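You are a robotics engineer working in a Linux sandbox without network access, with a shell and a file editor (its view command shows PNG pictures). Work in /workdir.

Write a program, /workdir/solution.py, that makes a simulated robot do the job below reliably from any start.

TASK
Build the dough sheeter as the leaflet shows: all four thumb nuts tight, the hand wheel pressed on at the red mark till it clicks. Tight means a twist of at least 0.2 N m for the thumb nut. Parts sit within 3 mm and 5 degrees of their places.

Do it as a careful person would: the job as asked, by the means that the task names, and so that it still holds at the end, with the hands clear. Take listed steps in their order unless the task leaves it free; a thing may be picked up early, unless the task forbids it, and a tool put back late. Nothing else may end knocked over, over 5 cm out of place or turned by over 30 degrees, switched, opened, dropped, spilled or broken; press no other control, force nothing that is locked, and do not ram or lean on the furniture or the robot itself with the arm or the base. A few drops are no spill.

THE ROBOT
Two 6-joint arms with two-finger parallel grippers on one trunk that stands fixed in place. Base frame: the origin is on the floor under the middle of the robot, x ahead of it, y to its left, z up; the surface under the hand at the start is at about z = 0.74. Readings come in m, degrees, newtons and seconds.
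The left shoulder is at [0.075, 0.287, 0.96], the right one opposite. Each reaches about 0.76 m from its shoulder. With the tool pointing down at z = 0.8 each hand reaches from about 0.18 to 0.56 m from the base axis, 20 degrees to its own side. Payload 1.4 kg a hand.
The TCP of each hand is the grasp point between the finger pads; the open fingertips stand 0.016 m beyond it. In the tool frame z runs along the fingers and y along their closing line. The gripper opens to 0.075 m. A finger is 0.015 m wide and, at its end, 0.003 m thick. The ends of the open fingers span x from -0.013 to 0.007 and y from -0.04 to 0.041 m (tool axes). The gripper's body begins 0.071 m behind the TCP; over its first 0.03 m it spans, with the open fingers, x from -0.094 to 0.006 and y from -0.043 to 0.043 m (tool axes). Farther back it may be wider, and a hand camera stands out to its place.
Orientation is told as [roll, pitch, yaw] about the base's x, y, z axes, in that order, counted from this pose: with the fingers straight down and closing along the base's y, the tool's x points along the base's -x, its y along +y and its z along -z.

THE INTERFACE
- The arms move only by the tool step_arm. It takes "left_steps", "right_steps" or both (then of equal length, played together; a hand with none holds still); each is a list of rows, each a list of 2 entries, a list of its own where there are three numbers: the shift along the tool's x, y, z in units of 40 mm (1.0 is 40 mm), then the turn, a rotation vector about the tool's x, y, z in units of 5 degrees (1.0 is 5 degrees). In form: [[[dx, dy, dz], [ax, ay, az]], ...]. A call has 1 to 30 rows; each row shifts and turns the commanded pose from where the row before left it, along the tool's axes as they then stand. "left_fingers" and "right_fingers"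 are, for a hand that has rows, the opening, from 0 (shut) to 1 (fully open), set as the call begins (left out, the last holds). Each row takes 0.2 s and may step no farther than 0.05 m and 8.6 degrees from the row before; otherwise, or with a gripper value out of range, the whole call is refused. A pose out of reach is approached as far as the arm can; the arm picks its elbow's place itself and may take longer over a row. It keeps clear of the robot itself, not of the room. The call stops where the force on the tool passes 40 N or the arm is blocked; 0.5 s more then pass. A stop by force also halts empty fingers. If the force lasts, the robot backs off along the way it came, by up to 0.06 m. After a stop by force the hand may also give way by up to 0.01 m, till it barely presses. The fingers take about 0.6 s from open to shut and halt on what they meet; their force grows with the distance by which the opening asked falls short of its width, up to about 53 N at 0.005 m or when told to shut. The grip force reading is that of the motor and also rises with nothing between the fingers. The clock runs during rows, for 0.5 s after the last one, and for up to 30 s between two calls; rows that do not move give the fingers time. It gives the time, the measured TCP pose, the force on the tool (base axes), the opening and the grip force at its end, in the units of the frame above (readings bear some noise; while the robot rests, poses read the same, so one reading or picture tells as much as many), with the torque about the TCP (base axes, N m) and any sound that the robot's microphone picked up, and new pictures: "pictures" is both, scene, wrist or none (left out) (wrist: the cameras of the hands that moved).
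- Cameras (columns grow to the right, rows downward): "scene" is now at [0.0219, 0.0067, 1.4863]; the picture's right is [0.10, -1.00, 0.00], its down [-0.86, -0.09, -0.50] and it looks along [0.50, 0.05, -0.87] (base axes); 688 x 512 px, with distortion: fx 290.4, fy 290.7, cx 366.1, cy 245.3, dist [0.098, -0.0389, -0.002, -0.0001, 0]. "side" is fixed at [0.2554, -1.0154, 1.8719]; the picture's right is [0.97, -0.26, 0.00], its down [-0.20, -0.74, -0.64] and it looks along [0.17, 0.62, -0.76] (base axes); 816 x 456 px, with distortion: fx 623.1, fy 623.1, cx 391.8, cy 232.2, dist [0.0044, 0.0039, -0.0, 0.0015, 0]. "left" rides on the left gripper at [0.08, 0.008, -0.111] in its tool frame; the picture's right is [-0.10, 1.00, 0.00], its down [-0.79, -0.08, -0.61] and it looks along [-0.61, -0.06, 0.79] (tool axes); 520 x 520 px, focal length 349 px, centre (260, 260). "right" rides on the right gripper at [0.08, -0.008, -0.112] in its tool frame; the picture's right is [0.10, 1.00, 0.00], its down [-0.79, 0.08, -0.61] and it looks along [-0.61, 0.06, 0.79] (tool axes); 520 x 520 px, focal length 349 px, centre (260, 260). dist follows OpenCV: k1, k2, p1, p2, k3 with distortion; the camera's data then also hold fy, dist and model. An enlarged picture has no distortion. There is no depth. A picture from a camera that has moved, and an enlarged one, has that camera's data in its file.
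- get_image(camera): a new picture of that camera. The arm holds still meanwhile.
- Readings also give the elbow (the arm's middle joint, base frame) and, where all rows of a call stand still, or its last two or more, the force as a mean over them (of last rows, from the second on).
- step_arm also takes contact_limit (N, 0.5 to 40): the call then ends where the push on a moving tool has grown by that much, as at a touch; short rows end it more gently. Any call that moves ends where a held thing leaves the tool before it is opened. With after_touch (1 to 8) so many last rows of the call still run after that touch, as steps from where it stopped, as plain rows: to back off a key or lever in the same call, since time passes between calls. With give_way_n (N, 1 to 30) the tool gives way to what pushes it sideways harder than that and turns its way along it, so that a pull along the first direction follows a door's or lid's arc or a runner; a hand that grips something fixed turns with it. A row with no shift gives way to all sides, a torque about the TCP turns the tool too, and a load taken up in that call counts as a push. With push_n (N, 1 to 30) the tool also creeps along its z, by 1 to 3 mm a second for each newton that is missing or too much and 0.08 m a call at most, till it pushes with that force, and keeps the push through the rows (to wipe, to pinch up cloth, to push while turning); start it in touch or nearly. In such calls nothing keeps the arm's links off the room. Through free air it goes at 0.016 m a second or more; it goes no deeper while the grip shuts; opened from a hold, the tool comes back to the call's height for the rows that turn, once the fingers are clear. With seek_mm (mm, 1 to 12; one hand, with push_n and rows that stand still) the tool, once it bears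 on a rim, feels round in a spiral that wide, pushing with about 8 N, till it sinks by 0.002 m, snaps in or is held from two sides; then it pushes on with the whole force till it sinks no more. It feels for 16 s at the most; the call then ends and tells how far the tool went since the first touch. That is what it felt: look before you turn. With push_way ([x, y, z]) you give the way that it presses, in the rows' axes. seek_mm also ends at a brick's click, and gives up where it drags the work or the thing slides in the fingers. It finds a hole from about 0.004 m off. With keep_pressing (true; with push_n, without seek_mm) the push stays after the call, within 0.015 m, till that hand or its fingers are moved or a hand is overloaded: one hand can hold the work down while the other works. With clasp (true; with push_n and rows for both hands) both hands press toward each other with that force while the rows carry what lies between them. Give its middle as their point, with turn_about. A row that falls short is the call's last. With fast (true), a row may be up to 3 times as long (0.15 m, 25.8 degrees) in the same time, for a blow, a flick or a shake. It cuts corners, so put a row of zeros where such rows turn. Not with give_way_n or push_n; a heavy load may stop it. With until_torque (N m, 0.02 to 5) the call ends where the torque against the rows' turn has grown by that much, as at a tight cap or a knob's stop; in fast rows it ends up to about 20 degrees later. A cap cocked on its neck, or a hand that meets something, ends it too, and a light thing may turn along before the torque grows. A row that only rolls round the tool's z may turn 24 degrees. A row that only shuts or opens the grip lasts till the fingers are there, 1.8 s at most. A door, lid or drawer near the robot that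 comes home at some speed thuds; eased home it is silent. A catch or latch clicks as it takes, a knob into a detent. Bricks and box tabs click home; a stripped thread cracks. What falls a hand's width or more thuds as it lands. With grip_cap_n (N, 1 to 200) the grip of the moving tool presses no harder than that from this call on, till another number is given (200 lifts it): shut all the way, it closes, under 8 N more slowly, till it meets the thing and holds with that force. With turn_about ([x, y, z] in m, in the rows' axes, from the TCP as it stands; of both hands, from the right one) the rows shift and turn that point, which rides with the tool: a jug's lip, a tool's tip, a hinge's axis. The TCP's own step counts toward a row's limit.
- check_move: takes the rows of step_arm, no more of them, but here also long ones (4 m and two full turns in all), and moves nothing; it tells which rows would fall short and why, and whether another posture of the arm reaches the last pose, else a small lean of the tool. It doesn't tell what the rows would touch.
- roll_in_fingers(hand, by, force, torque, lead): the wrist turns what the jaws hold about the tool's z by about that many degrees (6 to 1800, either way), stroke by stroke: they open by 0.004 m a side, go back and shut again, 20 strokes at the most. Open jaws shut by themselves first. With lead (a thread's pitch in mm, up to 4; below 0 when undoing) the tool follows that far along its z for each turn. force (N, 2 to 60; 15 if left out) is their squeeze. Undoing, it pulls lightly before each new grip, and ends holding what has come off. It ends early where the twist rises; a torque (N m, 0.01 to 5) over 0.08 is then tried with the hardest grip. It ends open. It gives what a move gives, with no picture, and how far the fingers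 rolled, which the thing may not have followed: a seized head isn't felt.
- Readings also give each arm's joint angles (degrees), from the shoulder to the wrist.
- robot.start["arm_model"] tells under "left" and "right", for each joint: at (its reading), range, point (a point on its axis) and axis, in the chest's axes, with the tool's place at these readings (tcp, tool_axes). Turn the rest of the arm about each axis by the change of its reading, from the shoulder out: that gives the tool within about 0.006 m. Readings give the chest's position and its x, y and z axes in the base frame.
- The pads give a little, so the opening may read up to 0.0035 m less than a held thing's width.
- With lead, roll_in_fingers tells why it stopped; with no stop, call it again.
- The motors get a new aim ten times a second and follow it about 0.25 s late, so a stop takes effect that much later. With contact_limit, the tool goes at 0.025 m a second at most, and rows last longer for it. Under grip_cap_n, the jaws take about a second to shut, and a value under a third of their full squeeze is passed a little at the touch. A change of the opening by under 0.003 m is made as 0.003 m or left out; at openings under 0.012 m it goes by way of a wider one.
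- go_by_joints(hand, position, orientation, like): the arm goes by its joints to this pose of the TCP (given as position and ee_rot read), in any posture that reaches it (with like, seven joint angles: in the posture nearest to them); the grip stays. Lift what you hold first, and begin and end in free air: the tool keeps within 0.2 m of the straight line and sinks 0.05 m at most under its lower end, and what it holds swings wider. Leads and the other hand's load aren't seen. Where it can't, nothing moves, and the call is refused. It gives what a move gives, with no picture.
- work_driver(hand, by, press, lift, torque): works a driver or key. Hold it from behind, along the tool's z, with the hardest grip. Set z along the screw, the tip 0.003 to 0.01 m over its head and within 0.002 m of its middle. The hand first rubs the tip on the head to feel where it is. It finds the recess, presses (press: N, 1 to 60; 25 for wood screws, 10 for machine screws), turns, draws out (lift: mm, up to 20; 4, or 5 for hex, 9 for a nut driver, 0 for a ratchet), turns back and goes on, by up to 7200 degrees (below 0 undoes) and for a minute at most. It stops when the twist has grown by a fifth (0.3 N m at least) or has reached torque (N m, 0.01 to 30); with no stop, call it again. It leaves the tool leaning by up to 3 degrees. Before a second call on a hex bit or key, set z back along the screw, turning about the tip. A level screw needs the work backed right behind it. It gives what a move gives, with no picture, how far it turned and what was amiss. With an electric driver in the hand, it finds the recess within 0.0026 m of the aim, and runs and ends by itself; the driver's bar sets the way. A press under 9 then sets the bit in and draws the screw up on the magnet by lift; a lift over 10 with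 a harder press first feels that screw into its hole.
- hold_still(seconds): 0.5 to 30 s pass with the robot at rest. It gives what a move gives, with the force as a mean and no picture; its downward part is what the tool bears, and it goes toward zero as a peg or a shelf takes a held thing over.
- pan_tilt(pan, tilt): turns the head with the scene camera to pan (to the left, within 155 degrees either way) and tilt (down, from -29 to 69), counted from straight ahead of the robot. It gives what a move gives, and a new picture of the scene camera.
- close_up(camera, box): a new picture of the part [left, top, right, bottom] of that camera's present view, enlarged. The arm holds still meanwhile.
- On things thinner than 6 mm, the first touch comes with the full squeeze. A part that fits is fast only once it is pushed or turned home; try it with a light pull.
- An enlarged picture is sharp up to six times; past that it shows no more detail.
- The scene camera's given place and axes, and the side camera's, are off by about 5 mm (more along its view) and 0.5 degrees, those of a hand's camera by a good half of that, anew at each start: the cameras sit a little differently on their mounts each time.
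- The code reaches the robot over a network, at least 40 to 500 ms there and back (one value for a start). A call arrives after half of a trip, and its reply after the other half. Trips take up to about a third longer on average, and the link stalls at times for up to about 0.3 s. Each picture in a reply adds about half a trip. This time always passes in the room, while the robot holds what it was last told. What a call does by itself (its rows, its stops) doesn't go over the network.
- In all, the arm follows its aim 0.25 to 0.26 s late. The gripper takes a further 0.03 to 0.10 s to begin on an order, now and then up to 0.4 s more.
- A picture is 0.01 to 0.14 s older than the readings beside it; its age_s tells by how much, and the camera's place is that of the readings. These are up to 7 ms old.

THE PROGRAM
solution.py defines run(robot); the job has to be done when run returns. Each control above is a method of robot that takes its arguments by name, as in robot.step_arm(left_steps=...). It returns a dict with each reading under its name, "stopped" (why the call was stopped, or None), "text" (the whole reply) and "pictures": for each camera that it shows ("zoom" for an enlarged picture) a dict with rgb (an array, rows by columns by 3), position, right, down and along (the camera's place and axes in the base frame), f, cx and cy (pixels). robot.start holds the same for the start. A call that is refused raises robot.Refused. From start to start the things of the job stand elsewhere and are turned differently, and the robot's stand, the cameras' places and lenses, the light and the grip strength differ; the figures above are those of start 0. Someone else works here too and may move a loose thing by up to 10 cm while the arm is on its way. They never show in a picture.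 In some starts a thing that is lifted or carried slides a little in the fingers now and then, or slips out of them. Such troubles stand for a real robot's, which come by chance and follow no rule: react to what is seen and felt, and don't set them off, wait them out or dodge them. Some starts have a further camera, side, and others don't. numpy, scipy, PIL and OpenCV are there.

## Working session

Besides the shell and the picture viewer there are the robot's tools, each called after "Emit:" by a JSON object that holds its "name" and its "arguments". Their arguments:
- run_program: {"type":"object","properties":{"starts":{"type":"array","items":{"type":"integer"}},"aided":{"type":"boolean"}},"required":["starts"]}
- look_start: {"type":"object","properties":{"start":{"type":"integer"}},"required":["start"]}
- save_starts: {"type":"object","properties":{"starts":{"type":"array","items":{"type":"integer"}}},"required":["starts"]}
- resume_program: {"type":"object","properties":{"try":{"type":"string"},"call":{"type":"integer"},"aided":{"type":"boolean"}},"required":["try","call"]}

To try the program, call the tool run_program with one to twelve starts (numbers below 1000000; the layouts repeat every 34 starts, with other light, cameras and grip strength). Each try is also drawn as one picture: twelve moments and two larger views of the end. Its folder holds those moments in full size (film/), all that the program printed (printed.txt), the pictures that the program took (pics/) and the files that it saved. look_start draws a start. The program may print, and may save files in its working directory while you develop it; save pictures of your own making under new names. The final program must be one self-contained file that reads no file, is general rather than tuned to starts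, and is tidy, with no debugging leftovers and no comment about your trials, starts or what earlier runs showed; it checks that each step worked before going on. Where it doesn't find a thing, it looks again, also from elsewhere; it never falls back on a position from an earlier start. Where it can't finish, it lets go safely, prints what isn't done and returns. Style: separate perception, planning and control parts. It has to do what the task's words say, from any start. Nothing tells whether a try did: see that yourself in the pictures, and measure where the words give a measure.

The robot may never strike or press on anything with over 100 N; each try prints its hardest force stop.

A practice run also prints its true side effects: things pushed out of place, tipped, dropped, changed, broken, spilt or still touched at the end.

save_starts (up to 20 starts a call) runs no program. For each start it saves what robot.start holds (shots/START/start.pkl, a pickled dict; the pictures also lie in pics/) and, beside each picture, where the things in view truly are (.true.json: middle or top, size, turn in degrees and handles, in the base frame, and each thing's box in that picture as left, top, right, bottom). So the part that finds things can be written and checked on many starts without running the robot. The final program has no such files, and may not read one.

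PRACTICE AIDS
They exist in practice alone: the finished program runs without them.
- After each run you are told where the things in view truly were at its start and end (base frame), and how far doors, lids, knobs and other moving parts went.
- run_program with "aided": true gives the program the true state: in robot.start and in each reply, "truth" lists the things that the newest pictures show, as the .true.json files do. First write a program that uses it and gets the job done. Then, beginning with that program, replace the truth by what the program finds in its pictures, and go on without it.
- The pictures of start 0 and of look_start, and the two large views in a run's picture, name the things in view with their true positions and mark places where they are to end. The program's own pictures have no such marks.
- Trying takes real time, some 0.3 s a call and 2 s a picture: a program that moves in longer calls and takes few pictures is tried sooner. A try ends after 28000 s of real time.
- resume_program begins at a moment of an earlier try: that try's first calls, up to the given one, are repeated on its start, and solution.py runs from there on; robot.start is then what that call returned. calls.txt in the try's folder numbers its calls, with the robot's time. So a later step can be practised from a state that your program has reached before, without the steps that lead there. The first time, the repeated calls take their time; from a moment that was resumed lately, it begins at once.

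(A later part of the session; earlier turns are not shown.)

```bash
cd /workdir; cat src/e_survey.py src/f_track.py
```

```text
# ======================================================================================
# Perception: finding the parts on the table with the head camera
# ======================================================================================

# Colours as logarithms relative to the table's: brightness, red over green, blue over green; then their spreads.
COLOURS = {'table': ((0, 0, 0), (0.3, 0.05, 0.07)), 'white': ((0.3, -0.1, 0.22), (0.22, 0.07, 0.09)),
           'black': ((-1.1, -0.12, 0.25), (0.35, 0.1, 0.14)), 'wood': ((-0.15, 0.13, -0.17), (0.3, 0.06, 0.09)),
           'steel': ((-0.15, -0.11, 0.23), (0.3, 0.06, 0.08)), 'brass': ((-0.4, 0.16, -0.9), (0.5, 0.13, 0.3)),
           'red': ((-1.05, 0.8, 0.13), (0.5, 0.25, 0.2)), 'slate': ((-0.5, -0.18, 0.29), (0.25, 0.07, 0.09))}

Look = collections.namedtuple('Look', 'colour length width top turn rest probes')
KNOB = (44, 0, 36, 'red')
LOOKS = {
    'base': Look('slate', 180, 260, 10, 360, 0, [(-65, -109, 10, 'red'), (0, 0, 10, 'slate'), (-65, 109, 10, 'slate')]),
    'guard': Look('red', 240, 84, 4, 180, 0, [(-80, 0, 4, 'red'), (0, 0, 27, 'black'), (80, 0, 4, 'red')]),
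    'drive': Look('steel', 180, 40, 30, 360, 26, [(125, 0, 10, 'red'), (-60, 0, 19, 'steel')]),
    'plain': Look('steel', 180, 40, 30, 180, 26, [(0, 0, 19, 'steel')]),
    'board': Look('wood', 170, 58, 8, 180, 0, [(-30, 0, 8, 'wood'), (30, 0, 8, 'wood')]),
    'wheel': Look('black', 100, 100, 10, 360, 0, [(0, 0, 25, 'black'), KNOB, KNOB]),
    'block': Look('pale', 80, 26, 30, 180, 0, [(-15, 0, 36, 'white'), (15, 0, 36, 'white')]),
    'clamp': Look('black', 80, 24, 16, 180, 0, [(-12, 0, 16, 'black'), (12, 0, 16, 'black')]),
    'spacer': Look('brass', 80, 24, 8, 180, 0, [(-12, 0, 8, 'brass'), (12, 0, 8, 'brass')]),
    'nut': Look('brass', 27, 27, 10, 0, 0, [(0, 8.5, 14, 'brass'), (0, -8.5, 14, 'brass')]),
}
KIT = {'base': 1, 'guard': 1, 'drive': 1, 'plain': 1, 'board': 2, 'wheel': 1, 'block': 4, 'clamp': 2, 'spacer': 2, 'nut': 4}
FOUND_SHARE = 0.5


class Survey:
    """The table as seen from above, put together from enlarged pictures of the head camera."""

    CELL = 2 * MM
    CORNER = np.array([0.1, -0.8])
    CELLS = (450, 880)

    def __init__(self, views):
        self.views = views
        self.eye = views[0].pose[:3, 3]
        grid = np.moveaxis(np.indices(self.CELLS), 0, -1) * self.CELL + self.CORNER
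        grid = np.dstack([grid, np.full(self.CELLS, TABLE_Z)])
        top, depth = np.zeros(grid.shape, np.float32), np.zeros(self.CELLS)
        for view in views:
            pixels = view.project(grid)
            inside = np.minimum(pixels, view.size - 1 - pixels).min(2) * view.shows(pixels)
            better = inside > depth
            top[better], depth[better] = view.sample(view.smooth, pixels)[better], inside[better]
        self.colours = self.classify(top, depth > 0)
        self.colours['pale'] = np.maximum.reduce([self.colours['white'], 0.8 * self.colours['steel'], 0.6 * self.colours['slate']])
        self.outline = self.table_outline()
        self.open = cv2.fillConvexPoly(np.zeros(self.CELLS, np.float32), self.cells_of(self.outline), 1)

    @staticmethod
    def classify(top, seen):
        """How well each cell fits each of the colours."""
        logs = np.log(top + 4)
        tone = np.dstack([logs[..., 1], logs[..., 0] - logs[..., 1], logs[..., 2] - logs[..., 1]])
        warmth = tone[..., 1] - tone[..., 2]
        middle = np.median(tone[seen & (warmth > np.percentile(warmth[seen], 55))], 0)
        bare = (seen & (np.abs(tone - middle) < (0.7, 0.05, 0.08)).all(2)).astype(np.float32)
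        weight = cv2.GaussianBlur(bare, (0, 0), 25)[..., None]
        tone -= (cv2.GaussianBlur(tone * bare[..., None], (0, 0), 25) + 1e-3 * middle) / (weight + 1e-3)
        return {name: (np.exp(-0.125 * (((tone - mean) / spread) ** 2).sum(2) ** 2) * seen).astype(np.float32)
                for name, (mean, spread) in COLOURS.items()}

    def cell_of(self, points):
        """The cell in which the camera sees these points."""
        k = (self.eye[2] - TABLE_Z) / (self.eye[2] - points[..., 2:])
        cell = (self.eye[:2] + k * (points[..., :2] - self.eye[:2]) - self.CORNER) / self.CELL
        return tuple(np.moveaxis(np.clip(np.rint(cell), 0, np.array(self.CELLS) - 1).astype(int), -1, 0))

    def place_of(self, cell, height):
        k = 1 - height / (self.eye[2] - TABLE_Z)
        return self.eye[:2] + k * (np.array(cell) * self.CELL + self.CORNER - self.eye[:2])

    def cells_of(self, outline):
        return np.ascontiguousarray(np.rint((outline - self.CORNER) / self.CELL).astype(np.int32)[:, ::-1])

    def strike_out(self, shape, pose):
        """Leaves the cells that a known body covers out of further searches."""
        low, high = shape.low, np.minimum(shape.high, (1, 1, 12 * MM))
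        rows, columns = self.cell_of(carry(pose, list(itertools.product(*zip(low, high)))))
        cv2.fillConvexPoly(self.open, cv2.convexHull(np.column_stack([columns, rows]).astype(np.int32)), 0)

    def table_outline(self):
        bare = cv2.morphologyEx((self.colours['table'] > 0.4).astype(np.uint8), cv2.MORPH_OPEN, np.ones((5, 5)))
        outline = max(cv2.findContours(bare, cv2.RETR_EXTERNAL, cv2.CHAIN_APPROX_SIMPLE)[0], key=cv2.contourArea)
        return (cv2.convexHull(outline)[:, 0, ::-1] * self.CELL + self.CORNER).astype(np.float32)

    def best_view(self, point):
        def depth(view):
            pixel = view.project(point)
            return np.minimum(pixel, view.size - pixel).min()
        return max(self.views, key=depth)

    def patches(self, colour, length, width, yaws, count, ring=False):
        """The cells and yaws at which a patch of that size and colour stands out best."""
        reach = int((np.hypot(length, width) / 2 + 12) * MM / self.CELL)
        u, v = (np.indices((2 * reach + 1,) * 2) - reach) * self.CELL / MM
        best, way = np.full(self.CELLS, -1, np.float32), np.zeros(self.CELLS)
        for yaw in yaws:
            a, b = u * np.cos(yaw) + v * np.sin(yaw), v * np.cos(yaw) - u * np.sin(yaw)
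            out = np.hypot(a, b) - length / 2 if length == width else np.maximum(abs(a) - length / 2, abs(b) - width / 2)
            inner, band = (out < 0) & (out > (-12 if ring else -1e3)), (out > 3) & (out < 12)
            score = cv2.filter2D(colour, -1, (inner / inner.sum() - 0.7 * band / band.sum()).astype(np.float32))
            way[score > best] = yaw
            best = np.maximum(best, score)
        found = []
        while len(found) < count and best.max() > 0.15:
            cell = np.unravel_index(np.argmax(best), self.CELLS)
            found.append((cell, way[cell]))
            cv2.circle(best, (int(cell[1]), int(cell[0])), int(max(width, 30) * 0.6 * MM / self.CELL), -1, -1)
        return found

    def colour_share(self, kind, pose):
        probes = LOOKS[kind].probes
        rows, columns = self.cell_of(carry(pose, np.array([p[:3] for p in probes]) * MM))
        return np.mean([self.colours[p[3]][max(r - 1, 0):r + 2, max(c - 1, 0):c + 2].max()
                        for p, r, c in zip(probes, rows, columns)])

    def settle(self, kind, guess, others, shift, turn):
        """Fits a part that lies near the guess; gives its pose and the share of its edges that the picture bears out."""
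        view, bodies, pivot = self.best_view(guess[:3, 3]), [(SHAPES[kind], guess)], frame(guess[:3, 3])
        size = np.linalg.norm(SHAPES[kind].high[:2])
        twists = twist_grid((shift, 2 * MM), (shift, 2 * MM), None, None, None, (turn, 2.5 * MM / size))
        results = []
        for start in search_twist(view, bodies, others, pivot, twists, 2, keep=2):
            fit = fit_edges([view], bodies, others, pivot, (0.01, 0.01, 0.003, 0.005, 0.005, 0.2 * (turn > 0)),
                            start=start, spreads=(3, 1.5))
            pose = fit.motion @ guess
            results.append((view.share([(SHAPES[kind], pose)], others), pose))
        share, pose = max(results, key=lambda r: r[0])
        on_ray = self.eye + (pose[:3, 3] - self.eye) * (self.eye[2] - guess[2, 3]) / (self.eye[2] - pose[2, 3])
        return share, shifted(frame(guess[:3, 3], rot_z(yaw_of(pose) - yaw_of(guess)) @ guess[:3, :3]), on_ray - guess[:3, 3])

    def find(self, kind, count, known):
        """Up to count parts of a kind that lie on the table clear of the known bodies, the surest first."""
        look = LOOKS[kind]
        yaws = np.arange(0, 180, 9) * DEG if look.length != look.width else [0]
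        colour = self.colours[look.colour] * self.open
        results = []
        for cell, yaw in self.patches(colour, look.length, look.width, yaws, count + 3, kind == 'wheel'):
            guesses = [flat(*self.place_of(cell, look.top * MM), yaw + turn * DEG, TABLE_Z + look.rest * MM)
                       for turn in np.arange(0, max(look.turn, 1), 6 if kind == 'wheel' else 180)]
            if kind == 'wheel':
                guesses = [max(guesses, key=lambda pose: self.colour_share(kind, pose))]
            for guess in guesses:
                if not is_taken(guess, known):
                    share, pose = self.settle(kind, guess, known, 12 * MM, 14 * DEG * (look.turn > 0))
                    results.append((share * (0.3 + 0.7 * self.colour_share(kind, pose)), pose))
        found = []
        for share, pose in sorted(results, key=lambda r: -r[0]):
            if share > FOUND_SHARE and len(found) < count and not is_taken(pose, known + [(SHAPES[kind], p) for p in found]):
                found.append(pose)
                self.strike_out(SHAPES[kind], pose)
        return found

    def find_leaflet(self):
        """The leaflet is the large white stain on the table; the side of it that faces the robot is its foot."""
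        stains = cv2.morphologyEx((self.colours['table'] < 0.3).astype(np.uint8) * self.open, cv2.MORPH_CLOSE, np.ones((5, 5)))
        count, labels = cv2.connectedComponents(cv2.morphologyEx(stains, cv2.MORPH_OPEN, np.ones((9, 9))).astype(np.uint8))
        paper = np.bincount(labels.ravel(), (self.colours['white'] * self.open).ravel(), count)[1:]
        if count < 2 or paper.max() * self.CELL ** 2 < 0.015:
            return None
        points = np.argwhere(labels == np.argmax(paper) + 1) * self.CELL + self.CORNER
        results = []
        hull = cv2.approxPolyDP(cv2.convexHull(points.astype(np.float32)), 8 * MM, True)[:, 0]
        for a, b in zip(hull, np.roll(hull, 1, 0)):
            yaw = wrapped(np.arctan2(*(b - a)[::-1]) - np.pi / 2, np.pi)
            if abs(yaw) < 50 * DEG and np.linalg.norm(b - a) > 0.2 and (a + b)[0] / 2 < points[:, 0].mean():
                along = unit(b - a) * 0.21
                for middle in (a + along, b - along):
                    results.append(self.settle('leaflet', flat(*middle, yaw) @ LEAFLET_LEAN, (), 14 * MM, 2 * DEG))
        share, pose = max(results, key=lambda r: r[0], default=(0, None))
        if share < 0.3:
            return None
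        self.strike_out(SHAPES['leaflet'], pose)
        return pose


def is_taken(pose, bodies):
    middle = pose[:3, 3] * (1, 1, 0) + (0, 0, max(pose[2, 3], TABLE_Z + 5 * MM))
    return any(shape.distance(carry(inverse(at), middle[None]))[0] < 6 * MM for shape, at in bodies)


# ======================================================================================
# Perception: keeping track of the hands and the parts
# ======================================================================================

class ArmModel:
    """Where a tool truly is for given readings: a Kalman filter over the arm's errors, fed by the hand camera.

    The errors are: joint offsets (6), joint play (6), shift (3) and tilt (2) of the arm's root, twist of the tool (6).
    """

    PLAY = np.array([0.002, 0.002, 0.002, 0.003, 0.003, 0.005])
    SIZES = np.r_[[0.022] * 6, PLAY, 0.012, 0.012, 0.006, [0.013] * 2, [0.0005] * 3, [0.003] * 3]

    def __init__(self, hand):
        self.hand = hand
        self.errors, self.covariance = np.zeros(len(self.SIZES)), np.diag(self.SIZES ** 2)

    @property
    def offsets(self):
        return self.errors[:6] + self.errors[6:12]

    @property
    def root(self):
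        at = frame(arm_root(self.hand))
        return at @ twist_pose(np.r_[self.errors[12:17], 0]) @ inverse(at)

    def chain(self, q):
        chain, root = arm_chain(self.hand, q + self.offsets), self.root
        return Chain(root @ chain.tool @ twist_pose(self.errors[17:]), carry(root, chain.pivots), chain.axes @ root[:3, :3].T)

    def true_pose(self, q, read):
        return self.chain(q).tool @ inverse(arm_chain(self.hand, q).tool) @ read

    def joints_for(self, poses):
        """Joint readings for true tool poses, and the room that is left there: 0 at a limit, 1 or more at ease."""
        poses = inverse(self.root) @ poses @ inverse(twist_pose(self.errors[17:]))
        q, stretch = arm_joints(self.hand, poses)
        q = q - self.offsets
        angle = np.minimum(np.minimum(q - JOINT_LOW, JOINT_HIGH - q).min(-1), INWARD_SWING + SIDE[self.hand] * q[..., 0])
        return q, np.minimum.reduce([angle / (15 * DEG), (stretch - MM) / (25 * MM), (body_clearance(poses) - 6 * MM) / (20 * MM)])

    def slopes(self, q, point):
        """How a frame at point that rides with the tool moves with each of the errors."""
        def turning(axes, about):
            return np.hstack([np.cross(axes, point - about), axes])

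        chain = self.chain(q)
        joints, tool = turning(chain.axes, chain.pivots), chain.tool[:3, :3].T
        return np.vstack([joints, joints, np.eye(6)[:3], turning(np.eye(3)[:2], chain.pivots[0]),
                          np.hstack([tool, 0 * tool]), turning(tool, chain.tool[:3, 3])]).T

    def doubt(self, q, point):
        slopes = self.slopes(q, point)
        return slopes @ self.covariance @ slopes.T + np.diag(np.r_[[0.2 * MM] * 3, [0.04 * DEG] * 3] ** 2)

    def travel(self, angles):
        """The play of a joint is forgotten as that joint moves."""
        keep = np.ones(len(self.SIZES))
        keep[6:12] = np.exp(-np.abs(angles) / (25 * DEG) - 0.01)
        self.errors *= keep
        self.covariance = self.covariance * np.outer(keep, keep) + np.diag((1 - keep ** 2) * self.SIZES ** 2)

    def loosen(self, by):
        """Admits that the arm may be bent by that many times its usual play."""
        self.covariance[6:12, 6:12] += np.diag((by * self.PLAY) ** 2)

    def learn(self, q, expected, seen, covariance):
        before = self.doubt(q, expected[:3, 3])
        gain = self.covariance @ self.slopes(q, expected[:3, 3]).T @ np.linalg.inv(before)
        self.errors += gain @ twist_between(expected, seen)
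        self.covariance -= gain @ (before - covariance) @ gain.T


class Part:
    def __init__(self, kind, pose):
        self.kind, self.shape, self.pose = kind, SHAPES[kind], pose
        self.state = 'loose'  # or 'held', 'mounted', 'lost'

    @property
    def body(self):
        return self.shape, self.pose

    @property
    def at(self):
        return self.pose[:3, 3]


class World:
    """All that stands on the table, as last seen."""

    def __init__(self, outline):
        self.outline, self.parts = outline, []

    def add(self, kind, pose):
        self.parts.append(Part(kind, pose))
        return self.parts[-1]

    def of_kind(self, kind, state=None):
        return [part for part in self.parts if part.kind == kind and state in (None, part.state)]

    @property
    def base(self):
        return self.of_kind('base')[0]

    def standing(self, but=None):
        return [part for part in self.parts if part.state in ('loose', 'mounted') and part is not but]

    def move_base(self, pose):
        motion = pose @ inverse(self.base.pose)
        for part in self.parts:
            if part.state == 'mounted':
                part.pose = motion @ part.pose


SLACK = {'loose': (0.7 * MM, 0.7 * MM, 0.1 * MM, 0, 0, 0.5 * DEG), 'mounted': (0.3 * MM, 0.3 * MM, 0.2 * MM, 0, 0, 0.2 * DEG)}
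FOCUS_SLACK = (4 * MM, 4 * MM, 0.2 * MM, 0, 0, 4 * DEG)
SMALL_SLIP = (MM, 0.4 * MM, MM, 0.5 * DEG, 1 * DEG, 0.5 * DEG)
FRESH_SLIP = (2 * MM, MM, 2 * MM, 3 * DEG, 4 * DEG, 3 * DEG)
WIDE_SLIP = (6 * MM, MM, 6 * MM, 2 * DEG, 15 * DEG, 2 * DEG)


def place_camera(view, parts, others, doubt, focus=None):
    """Corrects a view's pose, known within doubt, by the parts that it shows, and the pose of the part in focus.

    Afterwards view.shares tells how well each of these parts is borne out. Gives the fit, or None where there is none.
    """
    pivot = frame(view.pose[:3, 3])
    counts = np.bincount(view.visible_edges([p.body for p in parts], others, 1500)[2], minlength=len(parts))
    parts = [part for part, count in zip(parts, counts) if count >= 10]
    if not parts:
        return None
    bodies = [part.body for part in parts]
    slack = [FOCUS_SLACK if part is focus else np.zeros(6) if part.kind == 'base' else SLACK[part.state] for part in parts]

    def attempt(start, spreads, widen):
        fit = fit_edges([view], bodies, others, pivot, doubt * widen, slack, start, spreads)
        hits, counts = view.agreement([(shape, fit.motion @ at) for (shape, _), at in zip(bodies, fit.poses)], others)
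        return hits.sum() / (counts.sum() + 10), fit, hits / (counts + 2), counts

    blur = np.sqrt(np.trace(doubt[3:, 3:]))
    results = [attempt(None, (4, 2, 1.3), 1)]
    if results[0][0] < 0.7 or blur > 0.9 * DEG:
        results.append(attempt(None, (12, 8, 5, 3, 1.5), 2))
    if blur > 0.9 * DEG or max(result[0] for result in results) < 0.45:
        twists = twist_grid(*[None] * 3, *[(np.clip(3.5 * blur, 3 * DEG, 9 * DEG), 0.9 * DEG)] * 3)
        results += [attempt(start, (8, 8, 5, 3, 1.5), 2) for start in search_twist(view, bodies, others, pivot, twists, 4)]
    share, fit, shares, counts = max(results, key=lambda result: result[0] + 0.03 * (result is results[0]))
    view.shares.update({part: s for part, s, count in zip(parts, shares, counts) if count >= 15})
    if share < 0.45:
        return None
    view.pose = inverse(fit.motion) @ view.pose
    if view.shares.get(focus, 0) > FOUND_SHARE:
        focus.pose = fit.poses[parts.index(focus)]
    return fit


class HeadEye:
    """The head camera, whose error on its mount is learnt from the first survey."""

    DOUBT = np.diag(np.r_[[MM] * 3, [0.12 * DEG] * 3] ** 2)

    def __init__(self):
        self.whole, self.error = None, np.eye(4)

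    def box(self, point, half):
        """The part of the present picture around a point, as wide as the angle half to either side."""
        half = max(half * self.whole.f, self.whole.size[0] / 12) * self.whole.size / self.whole.size[0]
        middle = np.clip(self.whole.project(point), half, self.whole.size - half)
        return [int(v) for v in np.r_[middle - half, middle + half]]

    def view(self, picture, chains=()):
        """An enlarged picture, blind where the arms are."""
        view = View(picture)
        view.pose = self.whole.given @ self.error @ inverse(self.whole.given) @ view.given
        mask = np.zeros(view.blind.shape, np.uint8)
        for hand, chain, opening in chains:
            points = hand_points(hand, int(opening / MM))
            x, y, z = points.T
            groups = [(z > -0.058) & (y > 0), (z > -0.058) & (y < 0), (z < -0.056) & (x < 0.01), (z < -0.09) & (x > 0.06)]
            lumps = [carry(chain.tool, points[group]) for group in groups]
            lumps += [np.vstack([a + 0.05 * BALL, b + 0.05 * BALL]) for a, b in zip(chain.pivots[1:4], chain.pivots[2:5])]
            for lump in lumps:
                cv2.fillConvexPoly(mask, cv2.convexHull(np.clip(view.project(lump), -1e4, 1e4).astype(np.int32)), 1)
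        view.blind = mask > 0
        return view

    def correct(self, motion):
        self.error = inverse(self.whole.given) @ inverse(motion) @ self.whole.given @ self.error


class HandEye:
    """A hand camera: from its pictures come its own true place, that of the part in the hand and those of the others."""

    def __init__(self, hand, model, start):
        self.hand, self.model = hand, model
        self.told = inverse(read_pose(hand, start)) @ View(start['pictures'][hand]).given
        self.mount = self.told

    def view(self, reading):
        view = View(reading['pictures'][self.hand])
        view.joints, view.opening = read_joints(self.hand, reading), reading[self.hand + '_gripper_width']
        view.pose = self.model.true_pose(view.joints, view.given @ inverse(self.told)) @ self.mount
        return view

    def calibrate(self, readings):
        """Finds how the camera sits on its mount from the outlines of the open fingers."""
        views = [self.view(reading) for reading in readings]
        for view in views:
            view.pose = self.told
        fingers = [(finger_outlines(views[0].opening), np.eye(4))]
        starts = search_twist(views[0], fingers, (), self.told, twist_grid(*[(5 * MM, MM)] * 2, (9 * MM, 1.5 * MM), *[None] * 3), 2)
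        fits = [fit_edges(views, fingers, (), self.told, (0.002, 0.002, 0.004, 0.004, 0.004, 0.004), start=start) for start in starts]
        best = max(fits, key=lambda fit: sum(view.share([(fingers[0][0], fit.motion)]) for view in views))
        self.mount = inverse(best.motion) @ self.told

    def hide_hand(self, view):
        def pixels(points):
            return np.rint(view.pixels(carry(inverse(self.mount), points))).astype(np.int32)

        mask = np.zeros(view.blind.shape, np.uint8)
        edge = pixels(SLIDE_EDGE)
        shapes = [pixels(finger) for finger in both_fingers(FINGER_OUTER[::-1] + FINGER_INNER + FINGER_ROOT, view.opening)]
        for shape in shapes + [np.vstack([edge, edge[::-1] + (0, 400)]).astype(np.int32)]:
            cv2.fillPoly(mask, [shape], 1)
        view.blind = cv2.dilate(mask, np.ones((7, 7))) > 0

    def locate(self, view, parts, others, focus=None):
        """Finds the camera's place among the parts, and with it the place of the part in focus; tells if that worked."""
        expected = view.pose
        placing = place_camera(view, parts, others, self.model.doubt(view.joints, expected[:3, 3]), focus)
        if placing:
            self.model.learn(view.joints, expected, view.pose, placing.covariance)
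        return placing is not None

    def weigh_grip(self, views, part, grip, others, sigma):
        """The pose of a held part in the tool's frame, starting from grip, and how well the pictures bear it out."""
        tool = views[0].pose @ inverse(self.mount)
        bodies, pivot = [(part.shape, tool @ grip)], tool @ frame((0, 0, 6 * MM))

        def attempt(start, sizes):
            pose = fit_edges(views, bodies, others, pivot, sizes, start=start, spreads=(4, 2, 1.3)).motion @ tool @ grip
            hits, counts = np.sum([view.agreement([(part.shape, pose)], others) for view in views], 0).ravel()
            return hits / (counts + 5), inverse(tool) @ pose

        results = [attempt(None, sigma)]
        if results[0][0] < 0.68:
            twists = twist_grid((9 * MM, 1.5 * MM), None, (9 * MM, 1.5 * MM), None, (21 * DEG, 1.5 * DEG), None)
            for start in search_twist(views[0], bodies, others, pivot, twists, 2):
                share, found = attempt(start, WIDE_SLIP)
                results.append((share - 0.06, found))
        return max(results, key=lambda result: result[0])
```

```bash
cd /workdir; cat src/g_plan.py src/h_control.py
```

```text
# ======================================================================================
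# Planning: free space, grasps, and the way of a part to its seat
# ======================================================================================

class Terrain:
    """Height maps of what stands on the table, one for each of several margins."""

    CELL = 2 * MM
    CORNER, CELLS = np.array([-0.1, -0.9]), np.array([560, 930])
    MARGINS = np.array([0, 2, 4, 6, 10, 16]) * MM
    MARGIN_COSTS = np.array([4, 1.6, 0.7, 0.3, 0.1, 0])

    def __init__(self, parts):
        top = np.zeros(self.CELLS.prod(), np.float32)
        for part in parts:
            points = carry(part.pose, part.shape.skin)
            np.maximum.at(top, self.cells(points), points[:, 2].astype(np.float32))
        top, maps = top.reshape(self.CELLS), []
        for k in range(int(round(self.MARGINS[-1] / self.CELL)) + 1):
            if np.isclose(self.MARGINS, k * self.CELL).any():
                maps.append(top.ravel() + np.float32(k * self.CELL))
            top = cv2.dilate(top, cv2.getStructuringElement(cv2.MORPH_CROSS if k % 2 else cv2.MORPH_RECT, (3, 3)))
        self.maps = np.array(maps)

    def cells(self, points):
        cell = np.clip(((points[..., :2] - self.CORNER) / self.CELL).astype(np.int32), 0, self.CELLS - 1)
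        return cell[..., 0] * self.CELLS[1] + cell[..., 1]

    def lifts(self, points):
        """How far each set of points has to rise to keep each of the margins."""
        cells, heights = self.cells(points), points[..., 2].astype(np.float32)
        return np.stack([(top[cells] - heights).max(-1) for top in self.maps], -1)

    def hand_lifts(self, model, q, opening, load=None):
        """The same for an arm at sets of joint angles; only its fingers and its load may come near the table."""
        chain, hand = model.chain(q), hand_points(model.hand, int(round(opening / MM)))
        local = hand if load is None else np.vstack([hand, load])
        points = local @ chain.tool[:, :3, :3].transpose(0, 2, 1) + chain.tool[:, None, :3, 3]
        elbow, knuckle, centre = (chain.pivots[:, k] for k in (2, 3, 4))
        links = np.stack([centre, knuckle, (2 * knuckle + elbow) / 3, (knuckle + 2 * elbow) / 3], 1)
        links = (links[:, :, None] + 0.045 * BALL).reshape(len(q), -1, 3)
        lowest = np.minimum(points[:, :len(hand)][:, hand[:, 2] < -0.04, 2].min(1), links[..., 2].min(1))
        return np.maximum(self.lifts(np.concatenate([points, links], 1)), TABLE_Z + 2 * MM + self.MARGINS - lowest[:, None])


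def sparse_skin(shape):
    """A few hundred points spread over a shape."""
    return shape.skin[np.unique(np.rint(shape.skin / (7 * MM)), axis=0, return_index=True)[1]]


def joint_path(waypoints, step):
    pieces = [np.linspace(a, b, max(1, int(np.ceil(np.abs(b - a).max() / step))), endpoint=False)
              for a, b in zip(waypoints, waypoints[1:])]
    return np.vstack(pieces + [waypoints[-1]])


def plan_route(model, terrain, start, end, opening, load=None):
    """Joint waypoints from start to end; the arm swings up about its shoulder as far as it takes to stay clear."""
    def raised(q, angle):
        return np.clip(q + angle * DEG * np.array([0, -1, 0, 1, 0, 0]), JOINT_LOW + 3 * DEG, JOINT_HIGH - 3 * DEG) if angle else q

    def margins(q):
        level = (terrain.hand_lifts(model, q, opening, load) <= 0).sum(1)
        return np.r_[-MM, Terrain.MARGINS][level]

    ends = np.array([start, end])
    at_ends, places = margins(ends), model.chain(ends).tool[:, :3, 3]
    best = np.inf, None
    for a, b in sorted(itertools.product((0, 3, 6, 10, 15, 22, 32), repeat=2), key=lambda pair: sum(pair) + max(pair)):
        waypoints = [start, raised(start, a), raised(end, b), end]
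        q = joint_path(waypoints, 1.5 * DEG)
        tool = model.chain(q).tool
        away = np.linalg.norm(tool[:, None, :3, 3] - places, axis=2)
        wanted = np.minimum((at_ends + np.maximum(away - 0.015, 0) * 0.15).min(1), 10 * MM)
        short = (wanted - 1.9 * MM - margins(q)).max()
        if load is not None:
            heights = (load @ tool[:, 2, :3].T + tool[:, 2, 3]).min(0) - TABLE_Z
            short = max(short, (np.minimum(min(heights[0], heights[-1]) - MM, 12 * MM) - heights).max())
        if short <= 0:
            return waypoints
        best = min(best, (short, waypoints), key=lambda result: result[0])
    return best[1]


# A grasp: the tool's pose in the part's frame, the width between the pads, a cost, and whether it is firm enough to mount by.
Grasp = collections.namedtuple('Grasp', 'pose width cost firm')
PAD = np.array([(x, 0, z) for z in range(-20, 17) for x in range(int(np.interp(z, (-20, 1, 16), (-34, -17, -4))), 9)]) * MM


def pinch(x, y, low, high, yaw, tilt):
    """The tool's pose with its lowest point at height low, and the middle of the pads' part below high over x, y (mm)."""
    rot = tool_turned(yaw * DEG, tilt * DEG)
    pad = PAD @ rot.T
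    lowest = pad[:, 2].min()
    middle = pad[pad[:, 2] - lowest <= (high - low) * MM].mean(0)
    return frame((x * MM - middle[0], y * MM - middle[1], low * MM - lowest), rot)


@functools.lru_cache(None)
def grasps_of(kind):
    found = []

    def add(places, low, high, width, yaws=(0, 180), tilts=(-20, -10, 0, 10, 18, 25, 31, 36, 41), firm=True, lean=0):
        for (x, y, cost), yaw, tilt in itertools.product(places, yaws, tilts):
            pose = frame(rot=rot_x(lean * DEG)) @ pinch(x, y, low, high, yaw, tilt)
            found.append(Grasp(pose, width * MM, cost + 0.4 * (tilt / 30) ** 2 + 0.6 * (lean / 30) ** 2, firm))

    if kind == 'block':
        add([(-16, 0, 0), (16, 0, 0), (-27, 0, 0.8), (27, 0, 0.8)], 20, 36, 24)
    elif kind in ('spacer', 'clamp'):
        add([(0, 0, 0), (-13, 0, 0.6), (13, 0, 0.6)], *((1.3, 8) if kind == 'spacer' else (3.5, 16)), 24)
    elif kind == 'board':
        add([(0, 0, 0), (-12, 0, 0.4), (12, 0, 0.4)], 1.3, 8, 58)
        for end in (-81, 81):
            add([(end, 0, 1), (end, -14, 1.5), (end, 14, 1.5)], 9.3, 18, 7.8, (-90, 90), firm=False)
    elif kind == 'guard':
        add([(0, 0, 0), (-15, 0, 0.6), (15, 0, 0.6)], 8, 27, 15.8)
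    elif kind in ('plain', 'drive'):
        for lean in (-20, -10, 0, 10, 20):
            add([(0, 0, 0), (-12, 0, 0.6), (12, 0, 0.6)], -9, 5, 40, tilts=(-15, 0, 12, 22, 30), lean=lean)
    elif kind == 'nut':
        add([(0, 0, 0)], 3.5, 14, 26.4, (0,))
    elif kind == 'wheel':
        add([(0, 0, 0)], 12.5, 25, 27, range(0, 360, 15), (-30, -20, -10, 0, 10, 20, 30, 38))
    return found


def spins(axis, angles):
    return [frame(rot=turns_about(axis, a * DEG)) for a in angles]


# A seat: the poses on the base that a part may end in, the way (base axes) to where it waits before it goes in,
# and how far above the seat it may be let go, to slide down the studs.
Seat = collections.namedtuple('Seat', 'name kind poses entry drop')


def seat(name, kind, at, yaw, alike, entry, drop=0):
    pose = frame(np.array(at) * MM, rot_z(yaw * DEG))
    return Seat(name, kind, np.array([pose @ other for other in alike]), np.array(entry) * MM, drop * MM)


def leaflet_steps():
    """The seats in the leaflet's order; the red mark lies on the base's -y side."""
    either = spins(2, (0, 180))
    rolled = spins(0, range(-40, 41, 10))

    def on_studs(name, kind, height, drop):
        return [seat(f'{name} {where}', kind, (0, side * STUD_Y, height), 0, either, (0, 0, STUD_TOP + 9 - height), drop)
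                for side, where in ((1, 'away from the red mark'), (-1, 'at the red mark'))]

    upright = [frame(rot=rot_x(90 * DEG)) @ spin for spin in spins(2, range(-90, 270, 15))]
    return [*on_studs('lower bearing block', 'block', 12, 40),
            seat('plain roller', 'plain', (0, 0, 40), -90, [a @ b for a in either for b in rolled], (0, 0, 106)),
            *[seat(f'{where} dough board', 'board', (side * POST_X, 0, POST_TOP), 90, either, (0, 0, 24), 1)
              for side, where in ((1, 'far'), (-1, 'near'))],
            *on_studs('gap spacer', 'spacer', 48, 32), *on_studs('upper bearing block', 'block', 56, 8),
            seat('drive roller', 'drive', (0, 0, 84), -90, rolled, (0, 0, 62)),
            *on_studs('clamp bar', 'clamp', 92, 14),
            seat('roller guard', 'guard', (0, 0, 108), 90, either, (0, 0, 30)),
            *[seat(f'thumb nut {k + 1}', 'nut', (a * STUD_X, b * STUD_Y, 112), 0, spins(2, range(0, 360, 15)), (0, 0, 26))
              for k, (a, b) in enumerate(((1, 1), (-1, -1), (1, -1), (-1, 1)))],
            seat('hand wheel', 'wheel', (0, -130, 84), 0, upright, (0, -32, 0))]


# One leg of a part's way: a hand takes it by a grasp and brings it to goal, its seat or else a spot on the table.
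Leg = collections.namedtuple('Leg', 'cost hand grasp lying goal drop final')
LIFT = 35 * MM
ROOM = 0.12
FINGER_GAP, RELEASE_GAP = 14 * MM, 7 * MM


class Planner:
    """Chooses hands and grasps for bringing one part to its seat, straight or by way of a free spot on the table."""

    def __init__(self, world, models, part):
        self.world, self.models, self.part = world, models, part
        self.terrain = Terrain(world.standing(but=part))
        self.grasps = grasps_of(part.kind)
        self.poses = np.array([grasp.pose for grasp in self.grasps])
        self.widths = np.array([grasp.width for grasp in self.grasps])
        self.costs = np.array([grasp.cost for grasp in self.grasps])

    def reach_costs(self, hand, poses, *shifts):
        room = np.minimum.reduce([self.models[hand].joints_for(poses + frame(shift) - np.eye(4))[1] for shift in ((0, 0, 0),) + shifts])
        return np.where(room > ROOM, 2 * np.maximum(1 - room, 0) ** 3, np.inf)

    def crowd_costs(self, hand, poses, openings, drop=0.0):
        """What it costs to have the hand so near to other things, and how far above the poses it had best stop."""
        costs, drops = np.full(len(poses), np.inf), np.zeros(len(poses))
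        q = self.models[hand].joints_for(poses)[0]
        openings = np.minimum(openings, FULL_OPENING)
        for opening in np.unique(openings):
            for rows in np.array_split(np.flatnonzero(openings == opening), len(poses) // 200 + 1):
                if len(rows):
                    lifts = np.maximum(self.terrain.hand_lifts(self.models[hand], q[rows], opening), 0)
                    each = np.where(lifts <= drop, Terrain.MARGIN_COSTS + lifts / 0.02, np.inf)
                    costs[rows], drops[rows] = each.min(1), lifts[np.arange(len(rows)), each.argmin(1)]
        return costs, drops

    def picks(self, hand):
        """For each grasp, the cost of taking the part where it lies, and the part's pose that this goes by."""
        alike = self.part.pose @ np.array(spins(2, range(0, 360, 15) if self.part.kind == 'nut' else [0]))
        poses = alike[:, None] @ self.poses
        costs = self.reach_costs(hand, poses, LIFT * UP)
        k, g = np.nonzero(np.isfinite(costs))
        costs[k, g] += self.crowd_costs(hand, poses[k, g], self.widths[g] + FINGER_GAP)[0]
        return costs.min(0) + self.costs, alike[costs.argmin(0)]

    def mounts(self, hand, seat):
        """For each grasp, the cost of mounting the part by it, the pose that it gets, and the height to let it go at."""
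        goals = self.world.base.pose @ seat.poses
        poses = goals[:, None] @ self.poses
        costs, drops = self.reach_costs(hand, poses, self.world.base.pose[:3, :3] @ seat.entry), np.zeros(poses.shape[:2])
        costs[:, [not grasp.firm for grasp in self.grasps]] = np.inf
        k, g = np.nonzero(np.isfinite(costs))
        crowd, drops[k, g] = self.crowd_costs(hand, poses[k, g], self.widths[g] + RELEASE_GAP, seat.drop)
        costs[k, g] += crowd
        best = costs.argmin(0)
        return costs.min(0), goals[best], drops[best, np.arange(len(best))]

    def free_spots(self):
        """Poses on the table at which the part would lie well clear of other things and of the table's edge."""
        places = [(x, y) for x in np.arange(0.2, 0.66, 0.02) for y in np.arange(-0.5, 0.72, 0.02)
                  if cv2.pointPolygonTest(self.world.outline, (x, y), True) > 0.025 + np.abs(self.part.shape.high[:2]).min()]
        spots = np.array([flat(x, y, yaw) for x, y in places for yaw in np.arange(0, 360, 22.5) * DEG])
        skin = sparse_skin(self.part.shape)
        skin = skin[skin[:, 2] < skin[:, 2].min() + 4 * MM]
        points = skin @ spots[:, :3, :3].transpose(0, 2, 1) + spots[:, None, :3, 3]
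        clear = (self.terrain.maps[-2][self.terrain.cells(points)] < TABLE_Z).all(1)
        edge = np.array([cv2.pointPolygonTest(self.world.outline, tuple(map(float, spot[:2, 3] + way * spot[:2, 0])), True)
                         for spot in spots[clear] for way in (self.part.shape.low[0], self.part.shape.high[0])])
        return spots[clear][edge.reshape(-1, 2).min(1) > 0.015]

    def spot_costs(self, spots, usable, count=10):
        """Rough costs of each spot with the best few grasps of each hand, as (hand, grasp number, costs over the spots)."""
        return [(hand, g, self.reach_costs(hand, spots @ self.poses[g], LIFT * UP) + costs[g])
                for hand, costs in usable.items() for g in np.argsort(costs)[:count] if np.isfinite(costs[g])]

    def refine(self, spots, options):
        """The best of the options at each spot, now with regard to the things around it."""
        costs = np.array([option[2] for option in options])
        for row, (hand, g, _) in zip(costs, options):
            rows = np.flatnonzero(np.isfinite(row))
            row[rows] += self.crowd_costs(hand, spots[rows] @ self.poses[g], np.full(len(rows), self.widths[g] + FINGER_GAP))[0]
        return costs.min(0), costs.argmin(0)

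    def by_way_of_table(self, picks, mounts):
        spots = self.free_spots()
        first = self.spot_costs(spots, {hand: pick[0] for hand, pick in picks.items()})
        second = self.spot_costs(spots, {hand: mount[0] + self.costs for hand, mount in mounts.items()})
        if not first or not second:
            return None
        rough = np.min([o[2] for o in first], 0) + np.min([o[2] for o in second], 0)
        way = 1.5 * np.linalg.norm(spots[:, :2, 3] - self.part.at[:2], axis=1)
        tight = np.array([(top[self.terrain.cells(spots[:, :3, 3])] > TABLE_Z) for top in self.terrain.maps]).mean(0)
        order = np.argsort(rough + way + tight)[:np.isfinite(rough).sum()]
        rows = np.r_[order[:40], thinned(order[40:], 80)].astype(int)
        if not len(rows):
            return None
        (there, choice), (onward, _) = (self.refine(spots[rows], [(h, g, c[rows]) for h, g, c in side]) for side in (first, second))
        best = np.argmin(there + onward + way[rows])
        hand, g, _ = first[choice[best]]
        return Leg(there[best] + onward[best] + way[rows][best] + 2, hand, self.grasps[g], picks[hand][1][g], spots[rows[best]], 0, False)

    def next_leg(self, seat):
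        """The first leg of the best way to the seat, or None where no hand can take the part."""
        picks = {hand: self.picks(hand) for hand in SIDE}
        mounts = {hand: self.mounts(hand, seat) for hand in SIDE}
        legs = []
        for hand in SIDE:
            (take, lying), (put, goals, drops) = picks[hand], mounts[hand]
            g = np.argmin(take + put)
            legs.append(Leg(take[g] + put[g], hand, self.grasps[g], lying[g], goals[g], drops[g], True))
        least = min((mount[0] + self.costs).min() for mount in mounts.values()) + min(pick[0].min() for pick in picks.values())
        if min(leg.cost for leg in legs) > least + 2.5 and self.part.kind not in ('plain', 'drive'):
            legs.append(self.by_way_of_table(picks, mounts))
        return min((leg for leg in legs if leg and np.isfinite(leg.cost)), key=lambda leg: leg.cost, default=None)


# ======================================================================================
# Control: moving an arm to true poses
# ======================================================================================

class Setback(Exception):
    """A step did not go as planned."""


class Link:
    """The robot's controls, with its latest readings."""

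    def __init__(self, robot):
        self.robot, self.reading = robot, robot.start

    def call(self, control, **arguments):
        try:
            reply = getattr(self.robot, control)(**arguments)
        except self.robot.Refused as refusal:
            raise Setback(f'{control} was refused: {refusal}')
        if 'left_position' in reply:
            self.reading = reply
        return reply


def rows_through(poses):
    steps = [inverse(a) @ b for a, b in zip(poses, poses[1:])]
    return [[(step[:3, 3] / 0.04).tolist(), (vector_of(step[:3, :3]) / (5 * DEG)).tolist()] for step in steps]


STILL = [[0.0, 0.0, 0.0], [0.0, 0.0, 0.0]]


class Arm:
    def __init__(self, link, hand):
        self.link, self.hand = link, hand
        self.model = ArmModel(hand)
        self.eye = HandEye(hand, self.model, link.reading)
        self.part, self.grip, self.calibrated = None, None, False

    def reads(self, name):
        return self.link.reading[f'{self.hand}_{name}']

    @property
    def joints(self):
        return read_joints(self.hand, self.link.reading)

    @property
    def pose(self):
        return self.model.true_pose(self.joints, read_pose(self.hand, self.link.reading))

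    @property
    def opening(self):
        return self.reads('gripper_width')

    def step(self, rows, opening=None, **options):
        """Plays the rows; tells why they were stopped, if they were."""
        if opening is not None:
            options[self.hand + '_fingers'] = float(np.clip(opening / FULL_OPENING, 0, 1))
        for k in range(0, len(rows), 30):
            before = self.joints
            stopped = self.link.call('step_arm', **{self.hand + '_steps': rows[k:k + 30]}, **options)['stopped']
            self.model.travel(self.joints - before)
            if stopped:
                return stopped
        return None

    def follow(self, q, pace, **options):
        """Goes along finely spaced joint angles, starting and stopping gently; pace is the share of the top speed."""
        poses = arm_chain(self.hand, q).tool
        lengths = np.r_[0, np.cumsum([max(shift / 0.04, turn / (7 * DEG), 1e-6) for shift, turn in map(gap_between, poses, poses[1:])])]
        count = int(np.ceil(lengths[-1] / pace))
        if count > 1:
            count += 2
        speeds = np.minimum(np.minimum(np.arange(count), np.arange(count)[::-1]) + 1, 3)
        marks = np.cumsum(speeds) / speeds.sum() * lengths[-1]
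        q = np.column_stack([np.interp(marks, lengths, column) for column in q.T])
        return self.step(rows_through([read_pose(self.hand, self.link.reading), *arm_chain(self.hand, q).tool]), **options)

    def swing(self, waypoints, pace=0.9, **options):
        return self.follow(joint_path(waypoints, 2 * DEG), pace, **options)

    def glide(self, pose, pace=0.3, **options):
        """Takes the tool straight to a true pose."""
        start = self.pose
        twist = twist_between(start, pose)
        q, room = self.model.joints_for(np.array([nudged(start, k * twist) for k in np.linspace(0, 1, 9)]))
        if room[-1] < -0.1:
            raise Setback('a pose is out of reach')
        return self.follow(q, pace, **options)

    def settle(self, pose, within=0.5 * MM, tries=4):
        """Glides to a pose and works off what the soft joints leave over."""
        for _ in range(tries):
            shift, turn = gap_between(self.pose, pose)
            if shift < within and turn < within / 0.1:
                return True
            if self.glide(pose):
                raise Setback('the hand met something')
        return False

    def set_opening(self, opening, **options):
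        return self.step([STILL], opening, **options)
```

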